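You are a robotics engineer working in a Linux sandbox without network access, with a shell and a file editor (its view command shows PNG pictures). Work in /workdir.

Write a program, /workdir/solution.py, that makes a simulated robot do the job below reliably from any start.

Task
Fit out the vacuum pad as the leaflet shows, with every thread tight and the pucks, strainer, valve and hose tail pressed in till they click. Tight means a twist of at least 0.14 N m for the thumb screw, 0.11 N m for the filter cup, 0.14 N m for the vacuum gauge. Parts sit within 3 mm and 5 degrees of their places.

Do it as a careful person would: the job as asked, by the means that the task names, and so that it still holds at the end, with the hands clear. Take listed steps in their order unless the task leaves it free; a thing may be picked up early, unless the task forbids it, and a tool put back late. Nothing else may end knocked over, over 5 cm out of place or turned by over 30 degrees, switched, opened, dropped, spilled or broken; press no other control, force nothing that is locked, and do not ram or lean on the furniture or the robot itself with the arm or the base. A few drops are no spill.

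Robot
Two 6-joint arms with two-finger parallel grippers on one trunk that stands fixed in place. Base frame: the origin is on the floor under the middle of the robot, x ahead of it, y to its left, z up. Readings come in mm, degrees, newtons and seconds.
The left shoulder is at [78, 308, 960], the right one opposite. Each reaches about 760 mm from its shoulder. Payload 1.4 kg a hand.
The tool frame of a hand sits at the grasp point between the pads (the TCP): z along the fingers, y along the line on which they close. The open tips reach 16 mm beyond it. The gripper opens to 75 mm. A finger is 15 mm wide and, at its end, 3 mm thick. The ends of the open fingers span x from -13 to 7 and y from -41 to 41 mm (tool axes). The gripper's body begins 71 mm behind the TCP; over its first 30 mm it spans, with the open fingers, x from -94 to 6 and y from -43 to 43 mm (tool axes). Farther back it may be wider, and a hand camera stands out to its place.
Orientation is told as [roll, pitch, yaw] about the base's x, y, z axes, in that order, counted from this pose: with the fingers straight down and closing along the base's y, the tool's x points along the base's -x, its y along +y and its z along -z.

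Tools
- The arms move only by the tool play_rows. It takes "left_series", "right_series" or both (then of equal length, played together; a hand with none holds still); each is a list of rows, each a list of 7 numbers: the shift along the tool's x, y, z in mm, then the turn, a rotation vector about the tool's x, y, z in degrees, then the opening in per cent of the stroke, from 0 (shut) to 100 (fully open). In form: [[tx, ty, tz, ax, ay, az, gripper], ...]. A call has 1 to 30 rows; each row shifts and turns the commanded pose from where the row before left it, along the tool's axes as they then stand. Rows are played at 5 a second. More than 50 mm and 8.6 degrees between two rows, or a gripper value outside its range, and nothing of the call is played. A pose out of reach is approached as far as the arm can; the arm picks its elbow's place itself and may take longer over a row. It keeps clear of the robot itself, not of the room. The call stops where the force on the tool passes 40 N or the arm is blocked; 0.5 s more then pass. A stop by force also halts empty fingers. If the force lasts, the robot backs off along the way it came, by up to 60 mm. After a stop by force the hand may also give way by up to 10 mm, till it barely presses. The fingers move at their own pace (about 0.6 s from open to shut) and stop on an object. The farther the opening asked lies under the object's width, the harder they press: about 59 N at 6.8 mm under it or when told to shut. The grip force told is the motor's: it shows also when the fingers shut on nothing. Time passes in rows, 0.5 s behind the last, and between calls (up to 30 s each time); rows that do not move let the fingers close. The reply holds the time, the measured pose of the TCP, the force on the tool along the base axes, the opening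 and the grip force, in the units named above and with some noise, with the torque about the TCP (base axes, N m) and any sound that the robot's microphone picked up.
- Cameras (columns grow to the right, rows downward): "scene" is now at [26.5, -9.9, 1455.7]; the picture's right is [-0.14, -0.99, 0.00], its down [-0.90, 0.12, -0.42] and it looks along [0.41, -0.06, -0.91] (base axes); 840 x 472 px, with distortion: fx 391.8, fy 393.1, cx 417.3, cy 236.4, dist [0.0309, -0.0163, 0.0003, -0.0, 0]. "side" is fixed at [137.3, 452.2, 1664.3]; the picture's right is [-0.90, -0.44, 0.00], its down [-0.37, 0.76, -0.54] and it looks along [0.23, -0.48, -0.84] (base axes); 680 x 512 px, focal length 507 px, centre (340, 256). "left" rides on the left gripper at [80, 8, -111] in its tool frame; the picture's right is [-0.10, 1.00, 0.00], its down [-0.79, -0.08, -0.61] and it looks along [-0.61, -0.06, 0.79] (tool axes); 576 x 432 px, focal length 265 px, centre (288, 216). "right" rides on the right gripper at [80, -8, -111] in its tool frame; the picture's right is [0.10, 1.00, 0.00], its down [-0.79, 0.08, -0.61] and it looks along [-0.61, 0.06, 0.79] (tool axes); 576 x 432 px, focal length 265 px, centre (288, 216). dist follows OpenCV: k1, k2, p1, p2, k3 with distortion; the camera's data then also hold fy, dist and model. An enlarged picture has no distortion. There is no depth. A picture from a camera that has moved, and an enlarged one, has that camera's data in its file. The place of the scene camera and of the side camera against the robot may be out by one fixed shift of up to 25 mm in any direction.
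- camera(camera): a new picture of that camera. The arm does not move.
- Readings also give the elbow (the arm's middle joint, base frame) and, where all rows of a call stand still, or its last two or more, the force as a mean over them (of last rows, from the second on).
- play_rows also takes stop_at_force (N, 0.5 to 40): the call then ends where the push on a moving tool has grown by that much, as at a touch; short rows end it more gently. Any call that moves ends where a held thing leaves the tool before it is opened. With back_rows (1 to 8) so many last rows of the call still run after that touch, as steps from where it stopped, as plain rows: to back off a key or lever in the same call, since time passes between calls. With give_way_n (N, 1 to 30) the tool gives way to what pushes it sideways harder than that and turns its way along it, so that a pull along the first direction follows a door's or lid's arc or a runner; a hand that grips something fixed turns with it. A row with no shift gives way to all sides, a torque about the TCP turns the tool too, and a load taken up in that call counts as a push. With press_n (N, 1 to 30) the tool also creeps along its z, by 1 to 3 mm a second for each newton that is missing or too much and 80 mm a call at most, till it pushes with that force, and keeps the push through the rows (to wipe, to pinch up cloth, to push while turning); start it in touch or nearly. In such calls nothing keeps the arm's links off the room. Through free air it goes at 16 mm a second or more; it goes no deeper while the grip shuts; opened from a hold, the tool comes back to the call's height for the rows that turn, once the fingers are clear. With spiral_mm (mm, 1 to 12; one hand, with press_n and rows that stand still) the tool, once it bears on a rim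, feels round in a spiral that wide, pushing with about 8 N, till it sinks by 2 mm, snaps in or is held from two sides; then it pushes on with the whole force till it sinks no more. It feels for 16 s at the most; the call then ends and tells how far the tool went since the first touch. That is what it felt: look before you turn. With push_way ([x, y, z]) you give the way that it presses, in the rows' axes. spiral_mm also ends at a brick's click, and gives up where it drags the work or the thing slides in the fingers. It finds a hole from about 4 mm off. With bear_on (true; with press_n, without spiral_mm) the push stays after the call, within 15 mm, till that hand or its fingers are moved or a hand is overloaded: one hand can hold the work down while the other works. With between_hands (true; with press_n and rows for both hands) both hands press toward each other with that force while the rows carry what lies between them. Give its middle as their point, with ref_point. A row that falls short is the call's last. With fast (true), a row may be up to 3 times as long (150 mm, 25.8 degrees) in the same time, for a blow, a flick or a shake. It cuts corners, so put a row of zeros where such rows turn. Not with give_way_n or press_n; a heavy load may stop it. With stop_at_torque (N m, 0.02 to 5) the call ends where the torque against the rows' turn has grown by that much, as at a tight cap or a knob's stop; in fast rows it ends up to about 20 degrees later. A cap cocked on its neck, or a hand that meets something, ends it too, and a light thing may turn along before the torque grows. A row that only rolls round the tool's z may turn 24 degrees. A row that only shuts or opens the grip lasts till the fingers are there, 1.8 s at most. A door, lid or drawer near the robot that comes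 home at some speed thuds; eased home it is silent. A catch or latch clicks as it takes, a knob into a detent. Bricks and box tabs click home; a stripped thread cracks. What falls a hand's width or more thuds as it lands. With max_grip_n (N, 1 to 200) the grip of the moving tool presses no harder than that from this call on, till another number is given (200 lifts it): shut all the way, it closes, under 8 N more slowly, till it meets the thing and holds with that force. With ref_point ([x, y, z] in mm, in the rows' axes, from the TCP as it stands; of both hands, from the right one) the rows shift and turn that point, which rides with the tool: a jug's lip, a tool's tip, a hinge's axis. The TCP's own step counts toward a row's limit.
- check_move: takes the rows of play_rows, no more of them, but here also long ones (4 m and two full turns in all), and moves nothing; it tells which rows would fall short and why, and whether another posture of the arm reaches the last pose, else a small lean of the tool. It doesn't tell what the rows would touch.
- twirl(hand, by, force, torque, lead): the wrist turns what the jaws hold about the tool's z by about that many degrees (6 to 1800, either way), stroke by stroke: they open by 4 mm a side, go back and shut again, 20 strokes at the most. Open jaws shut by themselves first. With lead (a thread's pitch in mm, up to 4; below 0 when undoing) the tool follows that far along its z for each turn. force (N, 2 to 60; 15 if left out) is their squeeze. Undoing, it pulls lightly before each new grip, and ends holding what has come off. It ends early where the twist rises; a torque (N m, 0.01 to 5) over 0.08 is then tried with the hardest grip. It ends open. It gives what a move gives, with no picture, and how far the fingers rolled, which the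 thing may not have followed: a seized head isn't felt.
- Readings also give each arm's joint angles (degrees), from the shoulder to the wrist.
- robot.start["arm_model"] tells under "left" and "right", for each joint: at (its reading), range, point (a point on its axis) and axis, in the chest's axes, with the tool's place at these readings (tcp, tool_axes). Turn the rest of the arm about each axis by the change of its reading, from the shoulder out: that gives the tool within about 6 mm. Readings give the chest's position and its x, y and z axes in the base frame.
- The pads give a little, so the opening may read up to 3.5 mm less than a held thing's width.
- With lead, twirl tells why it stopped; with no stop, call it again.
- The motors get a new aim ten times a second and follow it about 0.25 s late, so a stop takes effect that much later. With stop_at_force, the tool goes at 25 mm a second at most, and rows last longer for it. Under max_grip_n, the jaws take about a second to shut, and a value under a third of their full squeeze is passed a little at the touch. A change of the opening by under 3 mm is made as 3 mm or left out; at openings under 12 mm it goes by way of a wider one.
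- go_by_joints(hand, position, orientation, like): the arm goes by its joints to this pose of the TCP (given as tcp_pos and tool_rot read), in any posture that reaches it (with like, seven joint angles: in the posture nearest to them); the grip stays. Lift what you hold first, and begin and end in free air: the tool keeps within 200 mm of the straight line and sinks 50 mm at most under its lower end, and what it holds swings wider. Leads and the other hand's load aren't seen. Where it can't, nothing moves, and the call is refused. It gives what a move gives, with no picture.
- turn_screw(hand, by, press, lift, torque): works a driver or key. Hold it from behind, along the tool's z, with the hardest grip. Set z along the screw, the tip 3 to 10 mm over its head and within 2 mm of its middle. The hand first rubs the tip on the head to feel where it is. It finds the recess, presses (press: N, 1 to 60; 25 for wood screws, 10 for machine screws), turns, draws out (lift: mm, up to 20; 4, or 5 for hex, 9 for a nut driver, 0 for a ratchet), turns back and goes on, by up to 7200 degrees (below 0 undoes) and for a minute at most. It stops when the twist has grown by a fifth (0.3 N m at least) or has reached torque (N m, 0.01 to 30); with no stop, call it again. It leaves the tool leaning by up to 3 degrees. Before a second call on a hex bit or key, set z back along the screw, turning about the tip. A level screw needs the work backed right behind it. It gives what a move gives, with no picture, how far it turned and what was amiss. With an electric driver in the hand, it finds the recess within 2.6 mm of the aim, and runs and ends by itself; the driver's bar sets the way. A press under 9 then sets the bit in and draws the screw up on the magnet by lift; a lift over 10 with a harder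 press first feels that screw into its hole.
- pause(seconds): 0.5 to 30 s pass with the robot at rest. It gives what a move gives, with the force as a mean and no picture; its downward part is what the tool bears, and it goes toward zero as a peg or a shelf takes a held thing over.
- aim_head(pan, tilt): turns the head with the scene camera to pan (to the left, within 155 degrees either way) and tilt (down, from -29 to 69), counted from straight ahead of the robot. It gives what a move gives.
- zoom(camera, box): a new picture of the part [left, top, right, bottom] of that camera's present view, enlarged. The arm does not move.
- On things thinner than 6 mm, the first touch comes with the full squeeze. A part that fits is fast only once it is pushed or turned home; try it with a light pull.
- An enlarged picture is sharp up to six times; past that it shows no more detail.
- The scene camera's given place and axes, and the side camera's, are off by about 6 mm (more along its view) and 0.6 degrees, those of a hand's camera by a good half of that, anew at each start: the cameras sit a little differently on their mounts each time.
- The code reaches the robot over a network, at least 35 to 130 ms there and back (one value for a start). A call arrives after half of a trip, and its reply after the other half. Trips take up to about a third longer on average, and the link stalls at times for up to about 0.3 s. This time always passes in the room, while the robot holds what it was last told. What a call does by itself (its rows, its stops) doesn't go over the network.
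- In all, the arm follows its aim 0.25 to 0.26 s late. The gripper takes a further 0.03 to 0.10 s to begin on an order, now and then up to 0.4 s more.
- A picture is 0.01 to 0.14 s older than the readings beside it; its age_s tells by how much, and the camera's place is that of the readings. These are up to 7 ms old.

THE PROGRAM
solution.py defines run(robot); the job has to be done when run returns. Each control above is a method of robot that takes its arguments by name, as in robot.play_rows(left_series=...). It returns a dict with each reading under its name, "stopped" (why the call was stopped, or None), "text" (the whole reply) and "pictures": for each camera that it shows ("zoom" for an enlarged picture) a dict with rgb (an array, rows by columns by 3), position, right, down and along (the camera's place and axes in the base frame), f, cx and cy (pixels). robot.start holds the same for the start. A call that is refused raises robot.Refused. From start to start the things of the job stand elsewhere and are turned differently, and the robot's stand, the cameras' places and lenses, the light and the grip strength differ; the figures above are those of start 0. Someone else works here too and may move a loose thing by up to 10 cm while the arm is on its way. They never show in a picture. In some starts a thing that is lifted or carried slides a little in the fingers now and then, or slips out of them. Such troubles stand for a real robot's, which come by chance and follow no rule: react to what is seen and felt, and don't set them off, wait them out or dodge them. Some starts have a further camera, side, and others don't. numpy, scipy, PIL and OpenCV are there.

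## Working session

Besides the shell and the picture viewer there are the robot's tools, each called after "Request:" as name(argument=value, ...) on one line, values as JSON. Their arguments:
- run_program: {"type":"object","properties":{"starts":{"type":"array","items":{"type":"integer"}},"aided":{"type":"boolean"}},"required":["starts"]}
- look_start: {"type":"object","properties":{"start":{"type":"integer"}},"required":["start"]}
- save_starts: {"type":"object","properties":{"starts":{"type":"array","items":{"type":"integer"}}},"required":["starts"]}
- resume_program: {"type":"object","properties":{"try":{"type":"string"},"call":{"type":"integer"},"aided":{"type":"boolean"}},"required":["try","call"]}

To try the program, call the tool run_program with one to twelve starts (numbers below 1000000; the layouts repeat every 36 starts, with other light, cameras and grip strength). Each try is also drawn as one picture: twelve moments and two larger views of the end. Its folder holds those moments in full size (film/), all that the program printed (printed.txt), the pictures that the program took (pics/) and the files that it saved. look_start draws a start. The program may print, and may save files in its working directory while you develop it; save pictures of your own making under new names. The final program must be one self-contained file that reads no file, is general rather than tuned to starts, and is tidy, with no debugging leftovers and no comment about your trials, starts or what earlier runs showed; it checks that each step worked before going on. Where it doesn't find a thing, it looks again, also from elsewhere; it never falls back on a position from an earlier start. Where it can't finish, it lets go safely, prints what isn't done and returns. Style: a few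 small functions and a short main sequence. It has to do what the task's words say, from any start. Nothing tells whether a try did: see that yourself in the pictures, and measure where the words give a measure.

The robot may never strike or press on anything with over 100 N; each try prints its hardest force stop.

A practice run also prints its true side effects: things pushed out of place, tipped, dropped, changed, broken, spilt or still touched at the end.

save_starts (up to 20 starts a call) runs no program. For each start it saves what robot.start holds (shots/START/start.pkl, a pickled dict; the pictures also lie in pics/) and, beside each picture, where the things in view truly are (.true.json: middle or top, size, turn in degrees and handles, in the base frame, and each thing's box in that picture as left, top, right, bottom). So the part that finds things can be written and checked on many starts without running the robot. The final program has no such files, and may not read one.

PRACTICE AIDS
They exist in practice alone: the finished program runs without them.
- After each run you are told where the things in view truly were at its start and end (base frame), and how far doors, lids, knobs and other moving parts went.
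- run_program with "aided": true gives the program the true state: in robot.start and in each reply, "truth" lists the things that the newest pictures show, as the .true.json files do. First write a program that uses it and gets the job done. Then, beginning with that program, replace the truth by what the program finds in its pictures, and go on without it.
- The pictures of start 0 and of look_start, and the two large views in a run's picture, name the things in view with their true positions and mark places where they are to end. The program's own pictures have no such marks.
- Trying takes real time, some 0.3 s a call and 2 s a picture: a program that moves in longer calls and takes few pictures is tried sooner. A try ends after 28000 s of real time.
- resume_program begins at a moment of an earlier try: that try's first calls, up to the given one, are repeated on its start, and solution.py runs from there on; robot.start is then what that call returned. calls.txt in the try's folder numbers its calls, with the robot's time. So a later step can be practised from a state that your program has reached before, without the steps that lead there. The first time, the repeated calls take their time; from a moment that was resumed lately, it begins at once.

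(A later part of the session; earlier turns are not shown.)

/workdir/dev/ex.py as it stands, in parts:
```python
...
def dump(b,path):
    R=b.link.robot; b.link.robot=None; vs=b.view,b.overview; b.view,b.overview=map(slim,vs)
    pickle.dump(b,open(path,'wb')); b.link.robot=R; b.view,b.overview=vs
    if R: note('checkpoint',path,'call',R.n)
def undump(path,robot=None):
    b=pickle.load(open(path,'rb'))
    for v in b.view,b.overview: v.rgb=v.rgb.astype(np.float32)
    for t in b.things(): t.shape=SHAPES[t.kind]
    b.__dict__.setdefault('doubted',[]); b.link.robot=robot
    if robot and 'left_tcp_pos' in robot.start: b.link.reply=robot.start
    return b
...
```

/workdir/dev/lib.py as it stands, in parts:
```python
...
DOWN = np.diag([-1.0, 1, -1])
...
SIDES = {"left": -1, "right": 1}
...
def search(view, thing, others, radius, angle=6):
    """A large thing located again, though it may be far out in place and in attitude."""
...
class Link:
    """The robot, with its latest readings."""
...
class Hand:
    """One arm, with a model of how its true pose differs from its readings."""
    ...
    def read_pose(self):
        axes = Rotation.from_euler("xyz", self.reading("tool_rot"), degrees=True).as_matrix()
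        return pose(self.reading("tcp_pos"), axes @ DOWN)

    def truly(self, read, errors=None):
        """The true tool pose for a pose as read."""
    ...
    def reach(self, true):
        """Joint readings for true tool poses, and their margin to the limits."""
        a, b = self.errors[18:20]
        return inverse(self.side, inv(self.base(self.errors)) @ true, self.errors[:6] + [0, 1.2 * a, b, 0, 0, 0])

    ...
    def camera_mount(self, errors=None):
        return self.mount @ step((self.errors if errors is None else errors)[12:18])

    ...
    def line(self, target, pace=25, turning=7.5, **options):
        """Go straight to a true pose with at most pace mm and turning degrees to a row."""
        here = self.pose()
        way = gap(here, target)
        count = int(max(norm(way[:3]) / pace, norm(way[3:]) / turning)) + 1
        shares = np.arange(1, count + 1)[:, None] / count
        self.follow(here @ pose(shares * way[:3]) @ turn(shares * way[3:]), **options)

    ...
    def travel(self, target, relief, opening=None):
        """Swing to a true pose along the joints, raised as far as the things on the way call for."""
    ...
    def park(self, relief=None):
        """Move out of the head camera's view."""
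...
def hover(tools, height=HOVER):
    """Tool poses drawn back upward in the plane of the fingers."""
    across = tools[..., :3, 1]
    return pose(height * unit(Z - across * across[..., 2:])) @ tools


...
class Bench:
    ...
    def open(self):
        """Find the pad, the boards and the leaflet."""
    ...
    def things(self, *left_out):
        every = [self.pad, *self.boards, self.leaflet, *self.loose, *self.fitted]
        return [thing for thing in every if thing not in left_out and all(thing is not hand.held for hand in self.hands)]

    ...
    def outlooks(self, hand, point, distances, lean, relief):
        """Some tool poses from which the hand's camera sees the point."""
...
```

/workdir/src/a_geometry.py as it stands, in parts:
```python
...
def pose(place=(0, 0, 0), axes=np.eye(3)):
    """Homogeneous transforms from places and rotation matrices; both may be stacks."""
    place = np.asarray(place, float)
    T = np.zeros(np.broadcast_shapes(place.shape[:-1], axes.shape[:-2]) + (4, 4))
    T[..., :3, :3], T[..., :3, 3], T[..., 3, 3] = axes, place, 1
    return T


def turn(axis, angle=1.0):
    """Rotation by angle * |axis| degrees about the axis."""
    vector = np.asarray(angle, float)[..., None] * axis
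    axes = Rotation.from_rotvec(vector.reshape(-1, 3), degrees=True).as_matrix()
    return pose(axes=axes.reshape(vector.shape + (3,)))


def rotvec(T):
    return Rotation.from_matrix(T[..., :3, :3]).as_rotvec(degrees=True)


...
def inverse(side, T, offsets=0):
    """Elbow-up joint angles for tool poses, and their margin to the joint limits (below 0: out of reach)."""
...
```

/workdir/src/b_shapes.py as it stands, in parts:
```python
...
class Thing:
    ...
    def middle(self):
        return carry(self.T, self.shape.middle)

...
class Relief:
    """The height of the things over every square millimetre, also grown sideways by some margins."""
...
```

Request:
run_program(starts=[0,4,8])

```text
start 0: the program ran to its end; ended at 177 s after 126 calls; force stops 0; side effects: none; picture: runs/042_start0/film.png
truly, at the start (base frame, mm): vacuum pad middle [489.0, -85.0, 758.0], turned -89.0 degrees; long seal strip middle [510.0, 280.0, 764.0], turned -90.0 degrees; long seal strip middle [510.0, 236.0, 764.0], turned -90.0 degrees; short seal strip middle [510.0, 192.0, 764.0], turned -90.0 degrees; short seal strip middle [510.0, 148.0, 764.0], turned -90.0 degrees; wooden fence middle [510.0, 100.0, 770.0], turned 0.0 degrees; manifold block middle [566.0, -417.0, 778.0], turned -113.0 degrees; filter cartridge middle [479.0, -241.0, 752.0], turned -74.0 degrees; thumb screw middle [370.0, -400.0, 767.0], turned -90.0 degrees; thumb screw middle [351.0, -518.0, 748.0], turned -82.0 degrees; bronze strainer middle [353.0, -214.0, 748.0], turned -6.0 degrees; support puck middle [349.0, 369.0, 748.0], turned 54.0 degrees; support puck middle [370.0, 215.0, 757.0], turned -90.0 degrees; support puck middle [328.0, 183.0, 748.0], turned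 171.0 degrees; support puck middle [370.0, 115.0, 757.0], turned -90.0 degrees; filter cup middle [423.0, -342.0, 778.0], turned 87.0 degrees
truly, at the end (base frame, mm): vacuum pad middle [489.0, -85.0, 758.0], turned -89.0 degrees; long seal strip middle [510.0, 280.0, 764.0], turned -90.0 degrees; long seal strip middle [510.0, 236.0, 764.0], turned -90.0 degrees; short seal strip middle [510.0, 192.0, 764.0], turned -90.0 degrees; short seal strip middle [510.0, 148.0, 764.0], turned -90.0 degrees; wooden fence middle [510.0, 100.0, 770.0], turned 0.0 degrees; manifold block middle [566.0, -417.0, 778.0], turned -113.0 degrees; filter cartridge middle [479.0, -241.0, 752.0], turned -74.0 degrees; thumb screw middle [370.0, -400.0, 767.0], turned -90.0 degrees; thumb screw middle [351.0, -518.0, 748.0], turned -82.0 degrees; bronze strainer middle [353.0, -214.0, 748.0], turned -6.0 degrees; support puck middle [349.0, 369.0, 748.0], turned 54.0 degrees; support puck middle [370.0, 215.0, 757.0], turned -90.0 degrees; support puck middle [328.0, 183.0, 748.0], turned 171.0 degrees; support puck middle [370.0, 115.0, 757.0], turned -90.0 degrees; filter cup middle [423.0, -342.0, 778.0], turned 87.0 degrees
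cpu 44

start 4: the program ran to its end; ended at 296 s after 200 calls; force stops 0; side effects: none; picture: runs/042_start4/film.png
truly, at the start (base frame, mm): vacuum pad middle [430.0, -90.0, 758.0], turned -90.0 degrees; long seal strip middle [460.0, 280.0, 764.0], turned -90.0 degrees; long seal strip middle [430.0, 240.0, 764.0], turned 93.0 degrees; short seal strip middle [276.0, 302.0, 760.0], turned -130.0 degrees; short seal strip middle [473.0, 169.0, 764.0], turned 59.0 degrees; wooden fence middle [460.0, 100.0, 770.0], turned 0.0 degrees; manifold block middle [481.0, -510.0, 774.0], turned 3.0 degrees; filter cartridge middle [356.0, -343.0, 770.0], turned -14.0 degrees; thumb screw middle [320.0, -400.0, 767.0], turned -90.0 degrees; thumb screw middle [371.0, -507.0, 748.0], turned -179.0 degrees; bronze strainer middle [320.0, -345.0, 758.0], turned -90.0 degrees; support puck middle [392.0, 320.0, 747.0], turned 7.0 degrees; support puck middle [351.0, 365.0, 748.0], turned 92.0 degrees; support puck middle [279.0, 82.0, 748.0], turned -51.0 degrees; support puck middle [320.0, 115.0, 757.0], turned -90.0 degrees; filter cup middle [448.0, -327.0, 778.0], turned 145.0 degrees
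truly, at the end (base frame, mm): vacuum pad middle [430.0, -90.0, 758.0], turned -90.0 degrees; long seal strip middle [460.0, 280.0, 764.0], turned -90.0 degrees; long seal strip middle [430.0, 240.0, 764.0], turned 93.0 degrees; short seal strip middle [276.0, 302.0, 760.0], turned -130.0 degrees; short seal strip middle [473.0, 169.0, 764.0], turned 59.0 degrees; wooden fence middle [460.0, 100.0, 770.0], turned 0.0 degrees; manifold block middle [481.0, -510.0, 774.0], turned 3.0 degrees; filter cartridge middle [356.0, -343.0, 770.0], turned -14.0 degrees; thumb screw middle [320.0, -400.0, 767.0], turned -90.0 degrees; thumb screw middle [371.0, -507.0, 748.0], turned -179.0 degrees; bronze strainer middle [320.0, -345.0, 758.0], turned -90.0 degrees; support puck middle [392.0, 320.0, 747.0], turned 7.0 degrees; support puck middle [351.0, 365.0, 748.0], turned 92.0 degrees; support puck middle [279.0, 82.0, 748.0], turned -51.0 degrees; support puck middle [320.0, 115.0, 757.0], turned -90.0 degrees; filter cup middle [448.0, -327.0, 778.0], turned 145.0 degrees
cpu 66

start 8: the program ran to its end; ended at 268 s after 203 calls; force stops 0; side effects: none; picture: runs/042_start8/film.png
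truly, at the start (base frame, mm): vacuum pad middle [430.0, -90.0, 758.0], turned -90.0 degrees; long seal strip middle [429.0, 278.0, 764.0], turned -91.0 degrees; long seal strip middle [460.0, 236.0, 764.0], turned -90.0 degrees; short seal strip middle [460.0, 192.0, 764.0], turned -90.0 degrees; short seal strip middle [460.0, 148.0, 764.0], turned -90.0 degrees; wooden fence middle [460.0, 100.0, 770.0], turned 0.0 degrees; manifold block middle [509.0, -434.0, 778.0], turned -122.0 degrees; filter cartridge middle [382.0, -326.0, 770.0], turned -160.0 degrees; thumb screw middle [320.0, -400.0, 767.0], turned -90.0 degrees; thumb screw middle [320.0, -455.0, 767.0], turned -90.0 degrees; bronze strainer middle [320.0, -345.0, 758.0], turned -90.0 degrees; support puck middle [351.0, 319.0, 748.0], turned -167.0 degrees; support puck middle [398.0, 368.0, 748.0], turned -178.0 degrees; support puck middle [276.0, 77.0, 750.0], turned 90.0 degrees; support puck middle [253.0, 189.0, 748.0], turned 16.0 degrees; filter cup middle [428.0, -261.0, 778.0], turned 77.0 degrees
truly, at the end (base frame, mm): vacuum pad middle [430.0, -90.0, 758.0], turned -90.0 degrees; long seal strip middle [429.0, 278.0, 764.0], turned -91.0 degrees; long seal strip middle [460.0, 236.0, 764.0], turned -90.0 degrees; short seal strip middle [460.0, 192.0, 764.0], turned -90.0 degrees; short seal strip middle [460.0, 148.0, 764.0], turned -90.0 degrees; wooden fence middle [460.0, 100.0, 770.0], turned 0.0 degrees; manifold block middle [509.0, -434.0, 778.0], turned -122.0 degrees; filter cartridge middle [382.0, -326.0, 770.0], turned -160.0 degrees; thumb screw middle [320.0, -400.0, 767.0], turned -90.0 degrees; thumb screw middle [320.0, -455.0, 767.0], turned -90.0 degrees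; bronze strainer middle [320.0, -345.0, 758.0], turned -90.0 degrees; support puck middle [351.0, 319.0, 748.0], turned -167.0 degrees; support puck middle [398.0, 368.0, 748.0], turned -178.0 degrees; support puck middle [276.0, 77.0, 750.0], turned 90.0 degrees; support puck middle [253.0, 189.0, 748.0], turned 16.0 degrees; filter cup middle [428.0, -261.0, 778.0], turned 77.0 degrees
cpu 51
```

```bash
cd /workdir && cat > dev/z2.py <<'E'
import sys,glob; sys.path.insert(0,'/workdir/dev')
from ex import *
np.set_printoptions(precision=2)
def load(s):
    data,P,B=pickle.load(open(f'/workdir/runs/042_start{s}/cal.pkl','rb')); b=undump(f'/workdir/runs/042_start{s}/b.pkl'); return data,b
def tiperr(h,read,cam,e=None):
    # error of where the model thinks a point 170 mm ahead of the camera is, and of the tip
    M=h.truly(read,e)@h.camera_mount(e); tip=inv(h.camera_mount(e))@pose(12*Z)
    return (M@tip)[...,:3,3]-(cam@tip)[...,:3,3], rotvec(M@inv(cam))
if __name__=='__main__':
  for s in 0,4,8:
    data,b=load(s)
    for h in b.hands:
        d=data[h.name]; rows=[r for r in d['rows'] if r[3]>0.6]
        print(s,h.name,len(d['first']),len(rows),'of',len(d['rows']),h.errors)
        for kind in 'pad','left board','right board':
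            rr=[r for r in rows if r[0]==kind]
            if not rr: continue
            e,a=tiperr(h,np.array([r[1] for r in rr]),np.array([r[2] for r in rr]))
            print('   ',kind,len(rr),'mean',e.mean(0),'sd',e.std(0),'max',abs(e).max(0),'ang',a.std(0))
E
OMP_NUM_THREADS=1 python3 dev/z2.py
```

```text
0 left 11 0 of 0 [  0.98  -1.03   1.07   0.22   0.3    0.13   2.1  -13.83   8.5    0.58  -0.31   0.52   2.9   -3.32   0.41  -0.04   0.26   0.06   0.29  -0.05   0.79  -0.12]
0 right 10 24 of 32 [ -0.95  -0.47  -0.75  -2.24  -2.14  -1.82 -22.5  -21.54  10.66  -0.15  -0.4    0.08  -2.16   1.78   1.71  -0.38   0.06   0.13   0.53  -0.11   1.03   0.54]
    pad 14 mean [ 0.39 -0.75  0.  ] sd [0.38 0.9  0.29] max [0.88 1.91 0.52] ang [0.08 0.08 0.14]
    right board 10 mean [-0.27 -0.95  0.  ] sd [0.63 0.97 0.26] max [1.57 2.27 0.48] ang [0.16 0.17 0.15]
4 left 10 22 of 32 [-1.03  0.56  0.42  0.   -2.29 -3.48 33.65 -5.29  6.91  0.36 -0.99 -0.39  0.46 -0.37  3.44 -0.33 -0.19 -0.14  0.09  0.19  0.58  0.52]
    pad 14 mean [-0.2  -0.05  0.54] sd [0.67 0.8  0.52] max [1.22 1.58 1.4 ] ang [0.05 0.07 0.12]
    left board 8 mean [-0.55  0.87  0.17] sd [0.91 0.73 0.33] max [1.77 1.75 0.69] ang [0.07 0.14 0.15]
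4 right 11 37 of 37 [-0.92  1.01  0.2   1.1  -0.18 -1.14 35.    0.64  7.12 -0.13 -1.11  0.75 -0.72 -6.07 -4.31 -0.09  0.11  0.12  0.09  0.08  0.94  0.66]
    pad 14 mean [ 0.15 -0.08  0.24] sd [0.62 0.74 0.45] max [1.33 1.31 0.88] ang [0.09 0.1  0.15]
    left board 5 mean [ 0.4   0.21 -0.43] sd [1.01 0.72 0.7 ] max [1.62 1.21 1.33] ang [0.07 0.14 0.17]
    right board 18 mean [-0.57  0.18 -0.26] sd [0.9  0.66 0.5 ] max [3.26 1.17 1.67] ang [0.1  0.15 0.15]
8 left 11 29 of 32 [  0.21  -0.13   0.43   0.74  -0.27  -6.11   2.21 -22.59   7.53   0.24  -0.54   0.81  -3.03  -1.1   -0.88  -0.25   0.11   0.27   0.27   0.07   0.75   0.51]
    pad 14 mean [ 0.18 -0.15  0.19] sd [0.72 0.81 0.64] max [1.2  1.53 1.29] ang [0.05 0.09 0.14]
    left board 15 mean [-0.02  0.8  -0.01] sd [0.99 0.78 0.37] max [2.43 2.27 0.68] ang [0.14 0.17 0.16]
8 right 10 22 of 37 [  0.77   0.34  -0.28  -0.59   2.85  -1.37  -8.98 -17.85   8.94   0.05  -0.82   0.42  -0.73   0.41   0.65  -0.15  -0.35  -0.24   0.24  -0.15   0.94   0.52]
    pad 14 mean [ 0.15 -0.26  0.35] sd [0.53 0.63 0.33] max [0.92 1.8  0.88] ang [0.09 0.12 0.15]
    left board 5 mean [0.31 0.31 0.12] sd [0.74 0.56 0.71] max [1.15 1.03 1.2 ] ang [0.11 0.07 0.14]
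    right board 3 mean [ 1.04 -1.05  0.76] sd [1.32 2.13 0.66] max [2.9  4.05 1.64] ang [0.4  0.42 0.19]
```

```bash
cd /workdir && grep -v found runs/042_start0/log.txt | cut -c1-200 | sort | uniq -c | sort -rn | head; grep -B12 -A3 -E "TROUBLE the fingers missed" runs/041_start0/log.txt | grep -vE "rest/free|found" | sed -E 's/ +/ /g' | cut -c1-120 | head -100
```

```text
      1 left_tool_rot: [0.0, 0.3, -0.1]
      1 left_tcp_pos: [147.0, 478.7, 1000.6]
      1 left_ft_torque: [0.03, -0.02, 0.04]
      1 left_ft_force: [0.5, 0.1, 0.6]
      1 lef
      1 checkpoint b.pkl call 126
      1 calibrated right [29.5  8.6  7.5  2.2  1.7  1.9  2.3  1.   4.9  3.6  1.3] 10
      1 calibrated left [14.8  8.   4.8  0.9  1.8  1.   1.4  0.8  6.7  4.8  3.3] 11
      1 anchor True [  0.1  -5.6 -11.3   1.9   0.1  -0.3] time: 84.6
      1    #1 survey
left_ft_force: [0.4, 0.8, -1.1]
left_ft_torque: [-0.02, -0.02, 0.01]
le
calibrated right [29.8 9. 7.7 1.9 1. 2.2 1.7 0.9 4.1 3.2 1.3] 10
 #2 inspect
 seen strainer 0.8 [-3.2 -1.8 -0. ] 179.99
take strainer left 67.87 tilt 40.0 11.0 27.0
 #3 hover
 seen strainer 0.76 [ 4.7 -0.4 0.1] 179.93
 settle [-1. 1.6 -5.8]
 grip 0 [-5.2 -0.1 -3.3 0.1 -0.5 -0. ]
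TROUBLE the fingers missed the strainer 113.6
 #4 survey
 #5 inspect
 seen strainer 0.81 [-4.5 0.9 -0.1] 179.99
take strainer left 67.95 tilt 40.01 11.0 27.0
 #6 hover
 seen strainer 0.75 [ 4.9 -0.5 0.1] 179.95
 settle [ 0. 2.1 -5. ]
 grip 0 [-4.7 -0.8 -2.6 0. -0.5 0.1]
TROUBLE the fingers missed the strainer 140.2
 #7 survey
===== 0 manifold 144.3
 #8 survey
--
===== 10 short strip 2228.6
 #117 inspect
 seen short strip 0.9 [0.8 2.9 0. ] 0.09
take short strip left 3.82 tilt 10.08 12 28
 #118 hover
 seen short strip 0.91 [ 1.6 -2.4 0. ] 2.44
 settle [-3. 0.8 -1.7]
 settle [ 1.4 -0.9 1.9]
 settle [-3.6 0.3 -3.2]
 settle [-4. 1.5 -5.4]
 grip 0 [-4.9 -1.3 -4.6 0.3 -1. 0.1]
TROUBLE the fingers missed the short strip 2247.9
 #119 survey
 #120 inspect
 seen short strip 0.93 [-0.5 -2.3 -1. ] 0.14
take short strip left 4.07 tilt 10.13 12 28
 #121 hover
 seen short strip 0.91 [0.1 0.8 0. ] 2.34
 settle [-4.5 0. -2.6]
 settle [-4.1 0.7 -5.3]
 grip 0 [-5. -0.5 -4.5 0.2 -1.1 -0.2]
TROUBLE the fingers missed the short strip 2278.1
 #122 survey
--
 poke 4 [0.4, -0.1, 2.8] [ 2.5 -0.7 1.3]
stands short strip 1.32
===== 11 long strip 2420.5
 #129 inspect
 seen long strip 0.89 [-3. 0. -2.] 1.87
take long strip right 6.69 tilt 18.28 12 28
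 #130 hover
 seen long strip 0.8 [ 0.9 -0.3 0.1] 1.7
 settle [-0. 1.3 1.3]
 settle [-1.9 -1.7 -6.5]
 grip 0 [-3.9 1.6 -5.6 -0.3 -0.3 0.1]
TROUBLE the fingers missed the long strip 2441.8
 #131 survey
--
 #187 inspect
 seen valve 0.84 [-3.9 -1.6 -1.6] 83.95
take valve right 11.47 tilt 53.95 20.0 36.0
 #188 hover
 seen valve 0.71 [ 4.9 -1.7 1.2] 83.68
take valve right 10.58 tilt 53.68 20.0 36.0
 #189 hover
 seen valve 0.72 [0.1 0.3 0.3] 83.62
 settle [-0.8 -0.5 -2.6]
 settle [-0.8 -1.9 -4.3]
 grip 0 [-4.7 0.3 -1. -0.1 -0.9 -0. ]
TROUBLE the fingers missed the valve 3446.2
 #190 survey
 #191 inspect
 seen valve 0.79 [-3.9 1.5 -1.5] 83.84
take valve right 11.18 tilt 53.84 20.0 36.0
 #192 hover
 seen valve 0.72 [ 3.5 -1.1 1.5] 83.67
 settle [0.8 1.5 1.3]
 settle [-1.5 -2.3 -5.2]
 grip 0 [-5.8 -0.1 -0.8 0.1 -0.5 -0.1]
TROUBLE the fingers missed the valve 3478.8
 #193 survey
```

```bash
cd /workdir && cat > dev/z3.py <<'E'
from z2 import *
data,b=load(0); h=b.hands[0]
relief=Relief(b.things(),b.table+75); print(b.leaflet.T[:3,3],b.table,b.pad.T[:3,3],[x.T[:3,3] for x in b.boards])
for pt in b.pad.middle()+15*Z,b.boards[0].middle()+15*Z:
    print(len(b.outlooks(h,pt,(150,240),55,relief)),len(b.outlooks(b.hands[1],pt,(150,240),55,relief)))
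E
cd dev; OMP_NUM_THREADS=1 python3 z3.py; cd ..; cat runs/042_start0/printed.txt; sed -n '55,62p' runs/042_start0/calls.txt; grep -A12 anchor runs/042_start0/log.txt | cut -c1-200
```

```text
[667.89 -11.43 750.59] 750.7196740597806 [466.57 -58.77 787.72] [array([473.64, 168.9 , 750.61]), array([ 470.6 , -391.6 ,  750.72])]
23 28
18 0
cpu 44
55 90.5 s play_rows
56 90.5 s camera
57 95.7 s play_rows
58 95.7 s camera
59 98.0 s play_rows
60 98.1 s camera
61 101.6 s play_rows
62 105.4 s play_rows
anchor True [  0.1  -5.6 -11.3   1.9   0.1  -0.3] time: 84.6
left_tcp_pos: [147.0, 478.7, 1000.6]
left_tool_rot: [0.0, 0.3, -0.1]
left_ft_force: [0.5, 0.1, 0.6]
left_ft_torque: [0.03, -0.02, 0.04]
lef
calibrated right [29.5  8.6  7.5  2.2  1.7  1.9  2.3  1.   4.9  3.6  1.3] 10
checkpoint b.pkl call 126
```

```bash
cd /workdir && cat > dev/z4.py <<'E'
import sys,glob,re,numpy as np
for f in sorted(glob.glob(sys.argv[1]+'/log.txt')):
    seqs=[];cur=[];ctx=''
    for l in open(f):
        if l.startswith('take') or l.startswith('arrive'): ctx=' '.join(l.split()[:4])
        if 'settle' in l: cur.append(np.array(re.search(r'\[(.*?)\]',l).group(1).split(),float))
        elif cur: seqs.append((ctx,l.split()[0],cur));cur=[]
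    first=np.array([s[2][0] for s in seqs]); last=np.array([s[2][-1] for s in seqs])
    print(f[5:-8],len(seqs),'tries',np.bincount([len(s[2]) for s in seqs])[1:],'first mean',first.mean(0).round(1),'sd',first.std(0).round(1),'bad',(np.linalg.norm(last,axis=1)>2.5).sum())
    for c,n,s in [x for x in seqs if np.linalg.norm(x[2][-1])>2.5][:6]: print('    ',c,n,[v.tolist() for v in s])
E
python3 dev/z4.py 'runs/041*'
```

```text
041_start0 108 tries [65 15  9 19] first mean [-1.   0.1 -0.8] sd [1.8 1.1 1.8] bad 22
     take strainer left 67.87 grip [[-1.0, 1.6, -5.8]]
     take strainer left 67.95 grip [[0.0, 2.1, -5.0]]
     arrive screw 6.1 tilt strokes [[1.1, 1.7, 2.2], [-2.5, -0.7, -5.0]]
     arrive screw 6.1 tilt strokes [[0.9, 0.4, 2.6], [-1.6, -0.1, -4.0]]
     arrive puck 1.81 tilt poke [[-5.8, -0.2, -4.3]]
     arrive puck 0.62 tilt poke [[-3.0, -1.1, -0.3], [-2.8, 0.1, -1.8], [0.0, -1.0, -1.5], [-0.6, 0.1, 2.9]]
041_start4 168 tries [119  33   9   7] first mean [ 0.5 -0.2  0.2] sd [0.9 0.8 0.9] bad 1
     arrive fence 1.41 tilt poke [[1.4, -0.1, -0.7], [-0.9, 1.7, -1.4], [0.1, 1.0, -2.1], [-2.3, 2.9, -2.7]]
041_start7 136 tries [104  17   8   7] first mean [ 0.1  0.1 -0. ] sd [0.9 0.8 1.1] bad 4
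     arrive puck 0.97 tilt poke [[-4.0, 1.4, -4.0]]
     arrive puck 16.36 tilt poke [[1.2, 0.1, -1.0], [1.7, -0.1, 1.0], [-1.0, 2.0, -2.2], [1.3, -1.6, 1.6]]
     arrive short strip 1.15 poke [[-3.1, 3.1, -4.7]]
     arrive long strip 0.89 poke [[-1.9, 3.3, -3.4], [-0.8, 2.2, -3.6]]
041_start8 142 tries [90 25 10 17] first mean [ 0.3 -0.1  0.1] sd [1.1 0.8 1.1] bad 8
     arrive long strip 0.46 poke [[0.2, 1.5, -1.0], [-1.4, 0.7, 0.0], [1.8, -0.5, 0.5], [-1.7, 1.5, -1.4]]
     take long strip left grip [[2.7, -0.6, -1.3], [-2.1, 0.0, -1.2], [-0.8, 0.6, -1.6], [-3.6, 0.5, -1.3]]
     arrive short strip 1.0 work [[2.1, -2.0, 2.7], [-3.1, 2.7, -4.4]]
     arrive short strip 1.01 poke [[0.4, -2.0, -0.3], [-3.8, 3.3, -3.7]]
     arrive short strip 0.44 work [[1.2, -1.1, 2.4], [-0.7, -0.7, 1.4], [-1.8, 3.6, -3.7]]
     arrive long strip 0.39 work [[1.6, 1.1, -2.4], [-1.8, -0.3, -3.0], [-1.1, -0.3, -2.4], [2.6, 1.0, -1.4]]
```

```bash
cd /workdir && cat > solution.py <<'E'
import sys; sys.path.insert(0,'/workdir/dev')
from ex import *
@safe
def run(robot):
    link=Link(robot); rng=np.random.default_rng(1); out=[]
    hands=[Hand(link,n) for n in SIDES]
    for h in hands: h.park()
    rel=Relief([Thing('pad',pose([450,0,777]))],800)
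    for h in hands:
        for k in range(9):
            while True:
                T=pose([rng.uniform(300,560),-h.side*rng.uniform(-50,420),850])@turn(rng.uniform(-20,20,3)*[1,1,0])@turn(Z,rng.uniform(-90,90))@pose(axes=DOWN)
                if h.reach(T)[1]>5 and h.reach(hover(T))[1]>3: break
            h.travel(hover(T),rel)
            def rec(tag):
                q=inverse(h.side,h.read_pose())[0]; c=inverse(h.side,h.aim)[0]
                out.append(dict(tag=tag,hand=h.name,k=k,q=q,c=c,w=h.wanted.copy(),way=h.way.copy(),e=(T-h.pose())[:3,3],lags=h.lags.copy(),q0=q0))
            for tag,up,pace in ('A',10,3),('A',10,3),('B',25,5),('B',25,5),('C',25,10),('D',10,1.5):
                h.line(hover(T,up),12,rest=0); q0=inverse(h.side,h.read_pose())[0]
                h.line(T,pace); rec(tag)
        h.park(rel)
    pickle.dump(out,open('out.pkl','wb'))
E
cat > dev/z5.py <<'E'
import sys,glob; sys.path.insert(0,'/workdir/dev')
from ex import *
np.set_printoptions(precision=2)
for f in sorted(glob.glob(sys.argv[1]+'/out.pkl')):
    out=pickle.load(open(f,'rb'))
    for hand in SIDES:
        print(f,hand)
        for tag in dict.fromkeys(o['tag'] for o in out):
            oo=[o for o in out if o['tag']==tag and o['hand']==hand]
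            e=np.array([o['e'] for o in oo]); d=np.array([o['w']-o['q'] for o in oo])
            print('  ',tag,'rms',np.sqrt((e**2).sum(1).mean()).round(2),'max',norm(e,axis=1).max().round(1),'joint mean',d.mean(0),'sd',d.std(0))
E
```

```text
(no output)
```

Request:
run_program(starts=[0,8])

```text
start 0: the program ran to its end; ended at 345 s after 238 calls; force stops 0; side effects: none; picture: runs/043_start0/film.png
truly, at the start (base frame, mm): vacuum pad middle [489.0, -85.0, 758.0], turned -89.0 degrees; long seal strip middle [510.0, 280.0, 764.0], turned -90.0 degrees; long seal strip middle [510.0, 236.0, 764.0], turned -90.0 degrees; short seal strip middle [510.0, 192.0, 764.0], turned -90.0 degrees; short seal strip middle [510.0, 148.0, 764.0], turned -90.0 degrees; wooden fence middle [510.0, 100.0, 770.0], turned 0.0 degrees; manifold block middle [566.0, -417.0, 778.0], turned -113.0 degrees; filter cartridge middle [479.0, -241.0, 752.0], turned -74.0 degrees; thumb screw middle [370.0, -400.0, 767.0], turned -90.0 degrees; thumb screw middle [351.0, -518.0, 748.0], turned -82.0 degrees; bronze strainer middle [353.0, -214.0, 748.0], turned -6.0 degrees; support puck middle [349.0, 369.0, 748.0], turned 54.0 degrees; support puck middle [370.0, 215.0, 757.0], turned -90.0 degrees; support puck middle [328.0, 183.0, 748.0], turned 171.0 degrees; support puck middle [370.0, 115.0, 757.0], turned -90.0 degrees; filter cup middle [423.0, -342.0, 778.0], turned 87.0 degrees
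truly, at the end (base frame, mm): vacuum pad middle [489.0, -85.0, 758.0], turned -89.0 degrees; long seal strip middle [510.0, 280.0, 764.0], turned -90.0 degrees; long seal strip middle [510.0, 236.0, 764.0], turned -90.0 degrees; short seal strip middle [510.0, 192.0, 764.0], turned -90.0 degrees; short seal strip middle [510.0, 148.0, 764.0], turned -90.0 degrees; wooden fence middle [510.0, 100.0, 770.0], turned 0.0 degrees; manifold block middle [566.0, -417.0, 778.0], turned -113.0 degrees; filter cartridge middle [479.0, -241.0, 752.0], turned -74.0 degrees; thumb screw middle [370.0, -400.0, 767.0], turned -90.0 degrees; thumb screw middle [351.0, -518.0, 748.0], turned -82.0 degrees; bronze strainer middle [353.0, -214.0, 748.0], turned -6.0 degrees; support puck middle [349.0, 369.0, 748.0], turned 54.0 degrees; support puck middle [370.0, 215.0, 757.0], turned -90.0 degrees; support puck middle [328.0, 183.0, 748.0], turned 171.0 degrees; support puck middle [370.0, 115.0, 757.0], turned -90.0 degrees; filter cup middle [423.0, -342.0, 778.0], turned 87.0 degrees
cpu 2

start 8: the program ran to its end; ended at 344 s after 239 calls; force stops 0; side effects: none; picture: runs/043_start8/film.png
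truly, at the start (base frame, mm): vacuum pad middle [430.0, -90.0, 758.0], turned -90.0 degrees; long seal strip middle [429.0, 278.0, 764.0], turned -91.0 degrees; long seal strip middle [460.0, 236.0, 764.0], turned -90.0 degrees; short seal strip middle [460.0, 192.0, 764.0], turned -90.0 degrees; short seal strip middle [460.0, 148.0, 764.0], turned -90.0 degrees; wooden fence middle [460.0, 100.0, 770.0], turned 0.0 degrees; manifold block middle [509.0, -434.0, 778.0], turned -122.0 degrees; filter cartridge middle [382.0, -326.0, 770.0], turned -160.0 degrees; thumb screw middle [320.0, -400.0, 767.0], turned -90.0 degrees; thumb screw middle [320.0, -455.0, 767.0], turned -90.0 degrees; bronze strainer middle [320.0, -345.0, 758.0], turned -90.0 degrees; support puck middle [351.0, 319.0, 748.0], turned -167.0 degrees; support puck middle [398.0, 368.0, 748.0], turned -178.0 degrees; support puck middle [276.0, 77.0, 750.0], turned 90.0 degrees; support puck middle [253.0, 189.0, 748.0], turned 16.0 degrees; filter cup middle [428.0, -261.0, 778.0], turned 77.0 degrees
truly, at the end (base frame, mm): vacuum pad middle [430.0, -90.0, 758.0], turned -90.0 degrees; long seal strip middle [429.0, 278.0, 764.0], turned -91.0 degrees; long seal strip middle [460.0, 236.0, 764.0], turned -90.0 degrees; short seal strip middle [460.0, 192.0, 764.0], turned -90.0 degrees; short seal strip middle [460.0, 148.0, 764.0], turned -90.0 degrees; wooden fence middle [460.0, 100.0, 770.0], turned 0.0 degrees; manifold block middle [509.0, -434.0, 778.0], turned -122.0 degrees; filter cartridge middle [382.0, -326.0, 770.0], turned -160.0 degrees; thumb screw middle [320.0, -400.0, 767.0], turned -90.0 degrees; thumb screw middle [320.0, -455.0, 767.0], turned -90.0 degrees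; bronze strainer middle [320.0, -345.0, 758.0], turned -90.0 degrees; support puck middle [351.0, 319.0, 748.0], turned -167.0 degrees; support puck middle [398.0, 368.0, 748.0], turned -178.0 degrees; support puck middle [276.0, 77.0, 750.0], turned 90.0 degrees; support puck middle [253.0, 189.0, 748.0], turned 16.0 degrees; filter cup middle [428.0, -261.0, 778.0], turned 77.0 degrees
cpu 2
```

```bash
cd /workdir && python3 dev/z5.py 'runs/043*'; cat > dev/z6.py <<'E'
import sys,glob; sys.path.insert(0,'/workdir/dev')
from ex import *
np.set_printoptions(precision=2)
out=pickle.load(open('/workdir/runs/043_start0/out.pkl','rb'))
for o in out[:54]:
    if o['k'] in(0,2,3,5,7): print(o['k'],o['tag'],'need',(o['w']-o['q0'])[:4],'cmd-q',(o['c']-o['q'])[:4],'short',(o['w']-o['q'])[:4],o['q'][1:3].round())
E
python3 dev/z6.py
```

```text
runs/043_start0/out.pkl left
   A rms 1.78 max 3.4 joint mean [ 0.01  0.01 -0.17  0.12  0.02 -0.02] sd [0.12 0.2  0.22 0.22 0.12 0.13]
   B rms 1.28 max 2.6 joint mean [ 0.   -0.   -0.09  0.04  0.03 -0.03] sd [0.08 0.12 0.2  0.24 0.09 0.13]
   C rms 1.59 max 3.3 joint mean [-0.03  0.03 -0.13 -0.    0.01 -0.03] sd [0.08 0.25 0.37 0.32 0.07 0.09]
   D rms 1.7 max 2.6 joint mean [-0.02  0.12 -0.15  0.01  0.03  0.  ] sd [0.08 0.11 0.18 0.19 0.07 0.12]
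runs/043_start0/out.pkl right
   A rms 1.58 max 2.5 joint mean [-0.04  0.09 -0.15  0.1  -0.01 -0.02] sd [0.14 0.19 0.29 0.24 0.1  0.14]
   B rms 1.74 max 4.6 joint mean [-0.06  0.06 -0.01  0.04 -0.   -0.1 ] sd [0.09 0.19 0.24 0.17 0.08 0.16]
   C rms 1.1 max 1.8 joint mean [-0.05 -0.03  0.15 -0.17  0.   -0.08] sd [0.08 0.18 0.21 0.24 0.06 0.1 ]
   D rms 2.24 max 3.9 joint mean [-0.05  0.08  0.24 -0.26  0.01 -0.06] sd [0.07 0.12 0.2  0.25 0.09 0.1 ]
runs/043_start8/out.pkl left
   A rms 1.88 max 2.6 joint mean [ 0.    0.01 -0.18  0.09  0.03 -0.02] sd [0.12 0.23 0.26 0.19 0.08 0.16]
   B rms 1.61 max 2.7 joint mean [ 0.02 -0.   -0.12 -0.    0.03  0.01] sd [0.11 0.25 0.37 0.28 0.07 0.12]
   C rms 2.59 max 4.2 joint mean [ 0.07 -0.2  -0.09 -0.01  0.04  0.08] sd [0.14 0.24 0.5  0.35 0.08 0.12]
   D rms 1.68 max 2.6 joint mean [ 0.04 -0.01 -0.04 -0.1   0.02  0.04] sd [0.08 0.22 0.15 0.19 0.06 0.05]
runs/043_start8/out.pkl right
   A rms 2.48 max 3.4 joint mean [ 0.03  0.03 -0.34  0.1  -0.    0.04] sd [0.1  0.2  0.2  0.2  0.09 0.12]
   B rms 2.16 max 3.1 joint mean [-0.02  0.08 -0.31  0.07 -0.03 -0.03] sd [0.08 0.12 0.33 0.27 0.05 0.11]
   C rms 2.06 max 3.3 joint mean [-0.02 -0.04 -0.23  0.05  0.01 -0.08] sd [0.06 0.21 0.32 0.24 0.06 0.16]
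   D rms 1.94 max 2.4 joint mean [ 0.02  0.05 -0.15  0.02 -0.   -0.  ] sd [0.05 0.12 0.31 0.28 0.07 0.11]
0 A need [ 0.03  1.04  0.61 -1.45] cmd-q [-0.06  0.97  0.02 -0.21] short [-0.04  0.34 -0.6   0.31] [43. 74.]
0 A need [ 0.06  0.47  0.94 -1.79] cmd-q [-0.05  0.92  0.12 -0.17] short [-0.06  0.29 -0.51  0.35] [44. 74.]
0 B need [ 0.06  0.81  3.65 -4.84] cmd-q [ 0.02  0.6   0.68 -0.71] short [ 0.01 -0.04  0.07 -0.2 ] [44. 73.]
0 B need [-0.1   1.01  3.41 -4.64] cmd-q [-0.08  0.46  1.06 -0.97] short [-0.03 -0.19  0.48 -0.47] [44. 73.]
0 C need [ 0.09  0.96  3.64 -4.81] cmd-q [-0.07  0.85  0.31 -0.55] short [-0.08  0.19 -0.28 -0.05] [44. 74.]
0 D need [ 0.05  0.48  0.74 -1.71] cmd-q [ 0.07  0.8   0.17 -0.41] short [ 0.07  0.26 -0.45  0.1 ] [44. 74.]
2 A need [ 0.24  0.91  0.87 -1.73] cmd-q [ 0.34  0.35  0.49 -0.56] short [ 0.25 -0.27 -0.03 -0.05] [47. 70.]
2 A need [ 0.18  0.6   0.11 -1.25] cmd-q [ 0.18  1.03  0.22 -0.4 ] short [ 0.1   0.4  -0.05  0.12] [46. 70.]
2 B need [ 0.13  1.45  1.9  -4.  ] cmd-q [ 0.15  0.53  0.68 -0.71] short [ 0.1  -0.08  0.11 -0.17] [46. 69.]
2 B need [ 0.12  1.6   2.28 -4.22] cmd-q [ 0.15  0.73  0.45 -0.59] short [ 0.11  0.12 -0.11 -0.06] [46. 70.]
2 C need [ 0.14  2.01  1.89 -3.74] cmd-q [ 0.22  0.99  0.03 -0.11] short [ 0.15  0.36 -0.49  0.4 ] [46. 70.]
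2 D need [ 0.06  0.79 -0.18 -1.45] cmd-q [ 0.14  0.7  -0.27 -0.77] short [ 0.12  0.07 -0.13 -0.28] [46. 70.]
3 A need [ 0.32  1.94  0.72 -2.85] cmd-q [ 0.32  0.48  0.1  -0.14] short [ 0.21 -0.14 -0.45  0.4 ] [ -6. 143.]
3 A need [ 0.17  2.47  0.41 -2.69] cmd-q [ 0.12  0.32  0.5  -0.45] short [ 0.04 -0.31  0.02  0.12] [ -5. 143.]
3 B need [ 0.35  5.17  1.84 -6.96] cmd-q [ 0.22  0.53  0.4  -0.47] short [ 0.11 -0.09 -0.15  0.08] [ -6. 143.]
3 B need [ 0.3   5.14  2.02 -7.  ] cmd-q [ 0.11  0.42  0.34 -0.42] short [ 0.02 -0.2  -0.19  0.11] [ -6. 143.]
3 C need [ 0.31  5.35  1.66 -6.72] cmd-q [ 0.13  0.47  0.05 -0.2 ] short [-0.01 -0.16 -0.49  0.34] [ -6. 143.]
3 D need [ 0.33  2.11  0.68 -2.7 ] cmd-q [ 0.07  0.68  0.11 -0.19] short [-0.02  0.05 -0.39  0.37] [ -6. 143.]
5 A need [-0.25  1.07  0.39 -1.26] cmd-q [-0.25  0.51  0.25 -0.38] short [-0.12 -0.1  -0.3   0.18] [41. 86.]
5 A need [-0.23  0.28  0.81 -1.58] cmd-q [-0.19  0.51  0.4  -0.33] short [-0.08  0.03 -0.15  0.21] [41. 86.]
5 B need [-0.54  1.68  2.76 -4.39] cmd-q [-0.34  0.58  0.45 -0.45] short [-0.14 -0.05 -0.09  0.09] [41. 86.]
5 B need [-0.61  1.74  2.68 -4.71] cmd-q [-0.37  0.8   0.27 -0.61] short [-0.16  0.19 -0.28 -0.06] [41. 86.]
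5 C need [-0.7   2.03  2.31 -4.58] cmd-q [-0.35  0.96 -0.09 -0.2 ] short [-0.14  0.36 -0.65  0.34] [41. 87.]
5 D need [-0.4   0.48  1.18 -1.95] cmd-q [-0.28  0.68  0.37 -0.39] short [-0.17  0.28 -0.2   0.16] [41. 86.]
7 A need [-0.09  1.23  0.17 -1.52] cmd-q [-0.13  0.46  0.32 -0.34] short [-0.1  -0.15  0.04  0.2 ] [42. 78.]
7 A need [-0.15  0.31  0.51 -1.83] cmd-q [-0.24  0.49  0.62 -0.55] short [-0.16  0.    0.06  0.01] [42. 78.]
7 B need [-0.35  2.04  1.83 -4.25] cmd-q [-0.2   0.52  0.7  -0.76] short [-0.07 -0.09  0.15 -0.21] [42. 77.]
7 B need [-0.37  2.43  1.19 -3.92] cmd-q [-0.23  0.71  0.34 -0.38] short [-0.1   0.11 -0.22  0.18] [42. 78.]
7 C need [-0.39  1.93  1.98 -4.31] cmd-q [-0.26  0.53  0.92 -1.12] short [-0.06 -0.06  0.35 -0.56] [42. 77.]
7 D need [-0.15  0.62  0.1  -1.36] cmd-q [-0.16  0.77  0.23 -0.46] short [-0.1   0.17  0.09  0.1 ] [42. 78.]
```

```bash
cd /workdir && grep -A1 -B1 go_by runs/041_start8/calls.txt | sed -n 5,32p | tr '\n' ';'; grep -h "anchor" runs/041_start*/log.txt | cut -c1-70 | awk '{print $2}' | sort | uniq -c; grep -h "anchor True" runs/041_start*/log.txt | cut -c1-90; for s in 0; do grep -E "settle|=====|take|anchor" runs/041_start$s/log.txt | sed -E 's/ +/ /g; s/ settle //; s/(take [a-z]+( strip)? [lr]).*/\1/; s/anchor (.).*/@\1/; s/===== ([0-9]+).*/|\1/' | tr '\n' ' ' | sed 's/|/\n/g' | cut -c1-420; done
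```

```text
172 242.8 s play_rows;173 243.6 s go_by_joints;174 243.7 s zoom;--;224 318.5 s play_rows;225 319.2 s go_by_joints;226 319.3 s zoom;--;286 414.2 s play_rows;287 414.9 s go_by_joints;288 415.0 s zoom;--;417 625.2 s play_rows;418 626.0 s go_by_joints;419 626.1 s zoom;--;472 698.8 s play_rows;473 699.6 s go_by_joints;474 699.6 s zoom;--;554 837.6 s play_rows;555 838.4 s go_by_joints;556 838.4 s zoom;--;658 1014.4 s play_rows;659 1015.2 s go_by_joints;660 1015.3 s zoom;--;     87 False
     11 True
anchor True [  1.2  -7.8 -13.8   2.2   0.4  -0.3] time: 83.1
anchor True [-16.4   3.7 -20.2  -1.3  -4.1   0.6] time: 174.6
anchor True [-9.7  0.9 -9.2 -0.2 -1.7  0.5] time: 222.0
anchor True [ -6.4  -1.9 -37.7   1.   -1.2  -0.1] time: 436.5
anchor True [ -9.3  -8.  -40.    1.   -1.   -0.1] time: 531.2
anchor True [ -6.2  -5.6 -39.9   0.3  -1.9  -0. ] time: 606.0
anchor True [  2.7   1.  -23.3  -0.    0.9  -0.4] time: 2579.6
anchor True [11.1  4.2  6.  -0.5  0.6  0.4] time: 3407.9
anchor True [ -3.    6.6 -10.3  -1.3   0.1   0.6] time: 3212.0
anchor True [-9.5 -6.  -7.2 -0.1 -1.9  0.8] time: 1700.9
anchor True [-28.8  11.7  -6.4   3.6   1.2  -5.4] time: 1880.5
@T take strainer l [-1. 1.6 -5.8] take strainer l [ 0. 2.1 -5. ] 
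0 take manifold r [1.2 0.5 0.6] @T @F [ 2.8 0.3 -0.6] [1.4 0.4 0.6] [ 1.7 -0.3 -0.2] [ 0.6 -0.2 0.2] take manifold r [-1.3 -0.5 -0.1] @T [-2.8 -1.1 -2.7] [-1.9 -0.8 -2. ] [-0.1 -0.6 -0.3] 
1 take screw r [-2.4 1.9 -1. ] [-2. 1.3 -1.4] [-1.1 1.7 -1.5] [-1. 1.4 -0.5] [1.1 1.7 2.2] [-2.5 -0.7 -5. ] @F [ 1.1 -1.3 0.7] [-1. -0.3 -1.5] [ 2.4 -0. 1.7] [ 0.9 -0.3 1.3] [0.9 0.4 2.6] [-1.6 -0.1 -4. ] [0.4 0.3 1.3] @F [-0.2 0.3 0.2] @T [-1.6 0. -2.4] [-1.3 0.3 -1.1] [-0.1 0. 0.5] @F [ 0. 0.3 -1.7] [-0.5 -1.1 -2.9] [-0.7 -0.3 1.9] [0.7 0.5 0.1] @T [0.6 0.2 0.3] @F [ 0.4 -1.7 -0.7] [-1. -0.5 -1.2] [ 0.6 -0.7 -0.2] 
2 @T take screw r [-0.1 -1. 0.1] [0.3 1.2 0.3] @F [ 0.9 -1.3 -0.4] [-0.4 -1. -1.7] [-1.5 -0.4 -1.5] [-0.9 -0.1 -0.3] [ 1.2 -0.2 0.7] [0.4 1.1 0.8] @F [ 0.2 -1. 0.1] [ 0.3 -0.5 0.3] [-0. 0.7 0.9] @F [0.4 0.2 1. ] [ 0.2 -0.6 0.5] [0.6 0.2 0.5] @F [-0.1 0.8 -0.2] [ 0.4 -0.2 -0.4] [-0.5 0.6 0.4] @F [ 0.8 0.2 -0.2] [ 0.3 -0.6 -0.9] [ 0.8 0.4 -0.5] @F [-0.6 -0.5 -0.1] [ 0.1 0.1 -0.3] 
3 take puck l [-2.4 -0.6 -0. ] [-1.8 -0.3 0.1] [-0.8 0.5 -0.4] [-5.8 -0.2 -4.3] 
4 take puck r [-0.2 0.2 -0.6] [-0.2 0.3 -0.2] 
5 take puck l [-2.9 -1.3 0.1] [-1.6 -0.7 0.1] [-0.8 0. 0.3] [-3. -1.1 -0.3] [-2.8 0.1 -1.8] [ 0. -1. -1.5] [-0.6 0.1 2.9] 
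6 take puck r [0.6 1.8 2.4] [ 0.1 -0.2 -0.6] [-0.5 -0.2 -0.9] 
7 take strainer l [-4.2 -1.2 -2.1] [-3.1 -0.1 -1.9] [-0.9 0.7 -1.5] [ 0.5 -1. 0.4] [-6.9 3.7 -0.6] [-2.9 1.4 -1.6] [-2.4 1.7 -1. ] [-0.1 0.2 -0.2] take strainer l [-2.5 0.3 1.2] [-0.2 0.4 -0.9] [-3.1 -0.1 -2.2] [-2.9 0.5 -2.9] [-0.9 -0.3 0.1] 
8 take long strip l [-2.2 -0.1 -3. ] [-1. -0.6 -0.7] [-1.2 0.4 -0.8] [-2.1 0.2 -4.1] [-3.8 1.3 -3.4] [ 0.5 -2.8 -0.1] [-1.7 0.9 -1.9] [ 0.8 -1.5 0. ] [-4.3 2.5 -6.3] [-3. 0.2 1.8] [-2.2 0.6 -0.9] [ 0.3 -1.1 -0.3] [-3. 1.6 -0.9] [ 0.2 -1.2 -4.4] take long strip l [-1.1 -0.3 -1.3] [-2.3 0.2 -2.7] [-0.7 -0.5 1.5] [-0.5 0.1 0.8] [-2.4 0.3 -2.2] [-1.9 0. -2.2] [-0.1 -0.8 -1.9] [-0.6 -0.5 -2. ] [-2.3 -1.3 -3. ] [ 2.8 -3.8 
9 take short strip l [-1.1 -1. 0.4] [-1. 0.3 -0.5] [-0.7 -1. -0.6] [-5. 3.8 -4.8] [-0. -1.2 0.5] 
10 take short strip l [-3. 0.8 -1.7] [ 1.4 -0.9 1.9] [-3.6 0.3 -3.2] [-4. 1.5 -5.4] take short strip l [-4.5 0. -2.6] [-4.1 0.7 -5.3] take short strip l [-4.5 0.1 -3.1] [-0.3 -1. -0.5] [-3.2 -0.8 -0.8] [-2.6 1. -0.4] [-2.3 1.1 -0.5] [ 0.3 -0.7 -0.8] [-1.8 -1.4 -1.8] [-2.1 -0.2 -2.1] [-1.1 0.8 0.8] [ 0.4 -1. 2. ] [-3.8 -0.2 -2.8] [ 0.4 -1.5 -0.7] [-2.3 1.7 -1.8] [-2. 0.9 -1.2] [-3.7 0.1 -2.5] [-0.6 -0.8 -1.7] [-1.4 1.
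11 take long strip r [-0. 1.3 1.3] [-1.9 -1.7 -6.5] take long strip l [-1.4 -0.1 0. ] [-2.8 0.4 -2.6] [-0. -2. 1.6] [-1. -0.7 -0.2] [-3.6 0.9 -3.9] [-5.3 1.2 -5.6] 
12 take fence l [-1. -0.8 -0.6] @T TROUBLE no way to take the fence 2592.2 
13 take cartridge r [-1.2 0.4 -0.3] [-0.3 0. -0.6] 
14 take cup r [0.3 0.9 0.2] [-0.6 -0.1 -1.1] @F [-1.2 -0.2 -0.5] [-0.1 0.1 0.1] [ 0.1 0.4 -0.3] @F [-0.2 -0.2 0.1] [-0.3 -0.6 0.5] [-0.5 1.3 0.5] @F [-0.1 -0.2 -1. ] 
15 take gauge r [-0.6 1.2 0.3] [ 0.2 -1.1 0.1] take gauge r [ 0.8 -0.2 0.7] 
16 [ 1.4 -0.4 0.9] [-1.7 0.6 0.9] [-1.5 0.8 0.3] [ 0.4 -0.1 -0. ] take hose tail right 3.74 tilt 0.04 8.4 24.4 [ 0.9 -0.7 -0.2] [ 0.2 1.1 -0.2] 
17 take valve r [ 1.1 1.1 -0.1] [0.6 0.5 0.4] @T [-0.5 -0.7 -4.2] take valve r take valve r [-0.8 -0.5 -2.6] [-0.8 -1.9 -4.3] take valve r [0.8 1.5 1.3] [-1.5 -2.3 -5.2] 
```

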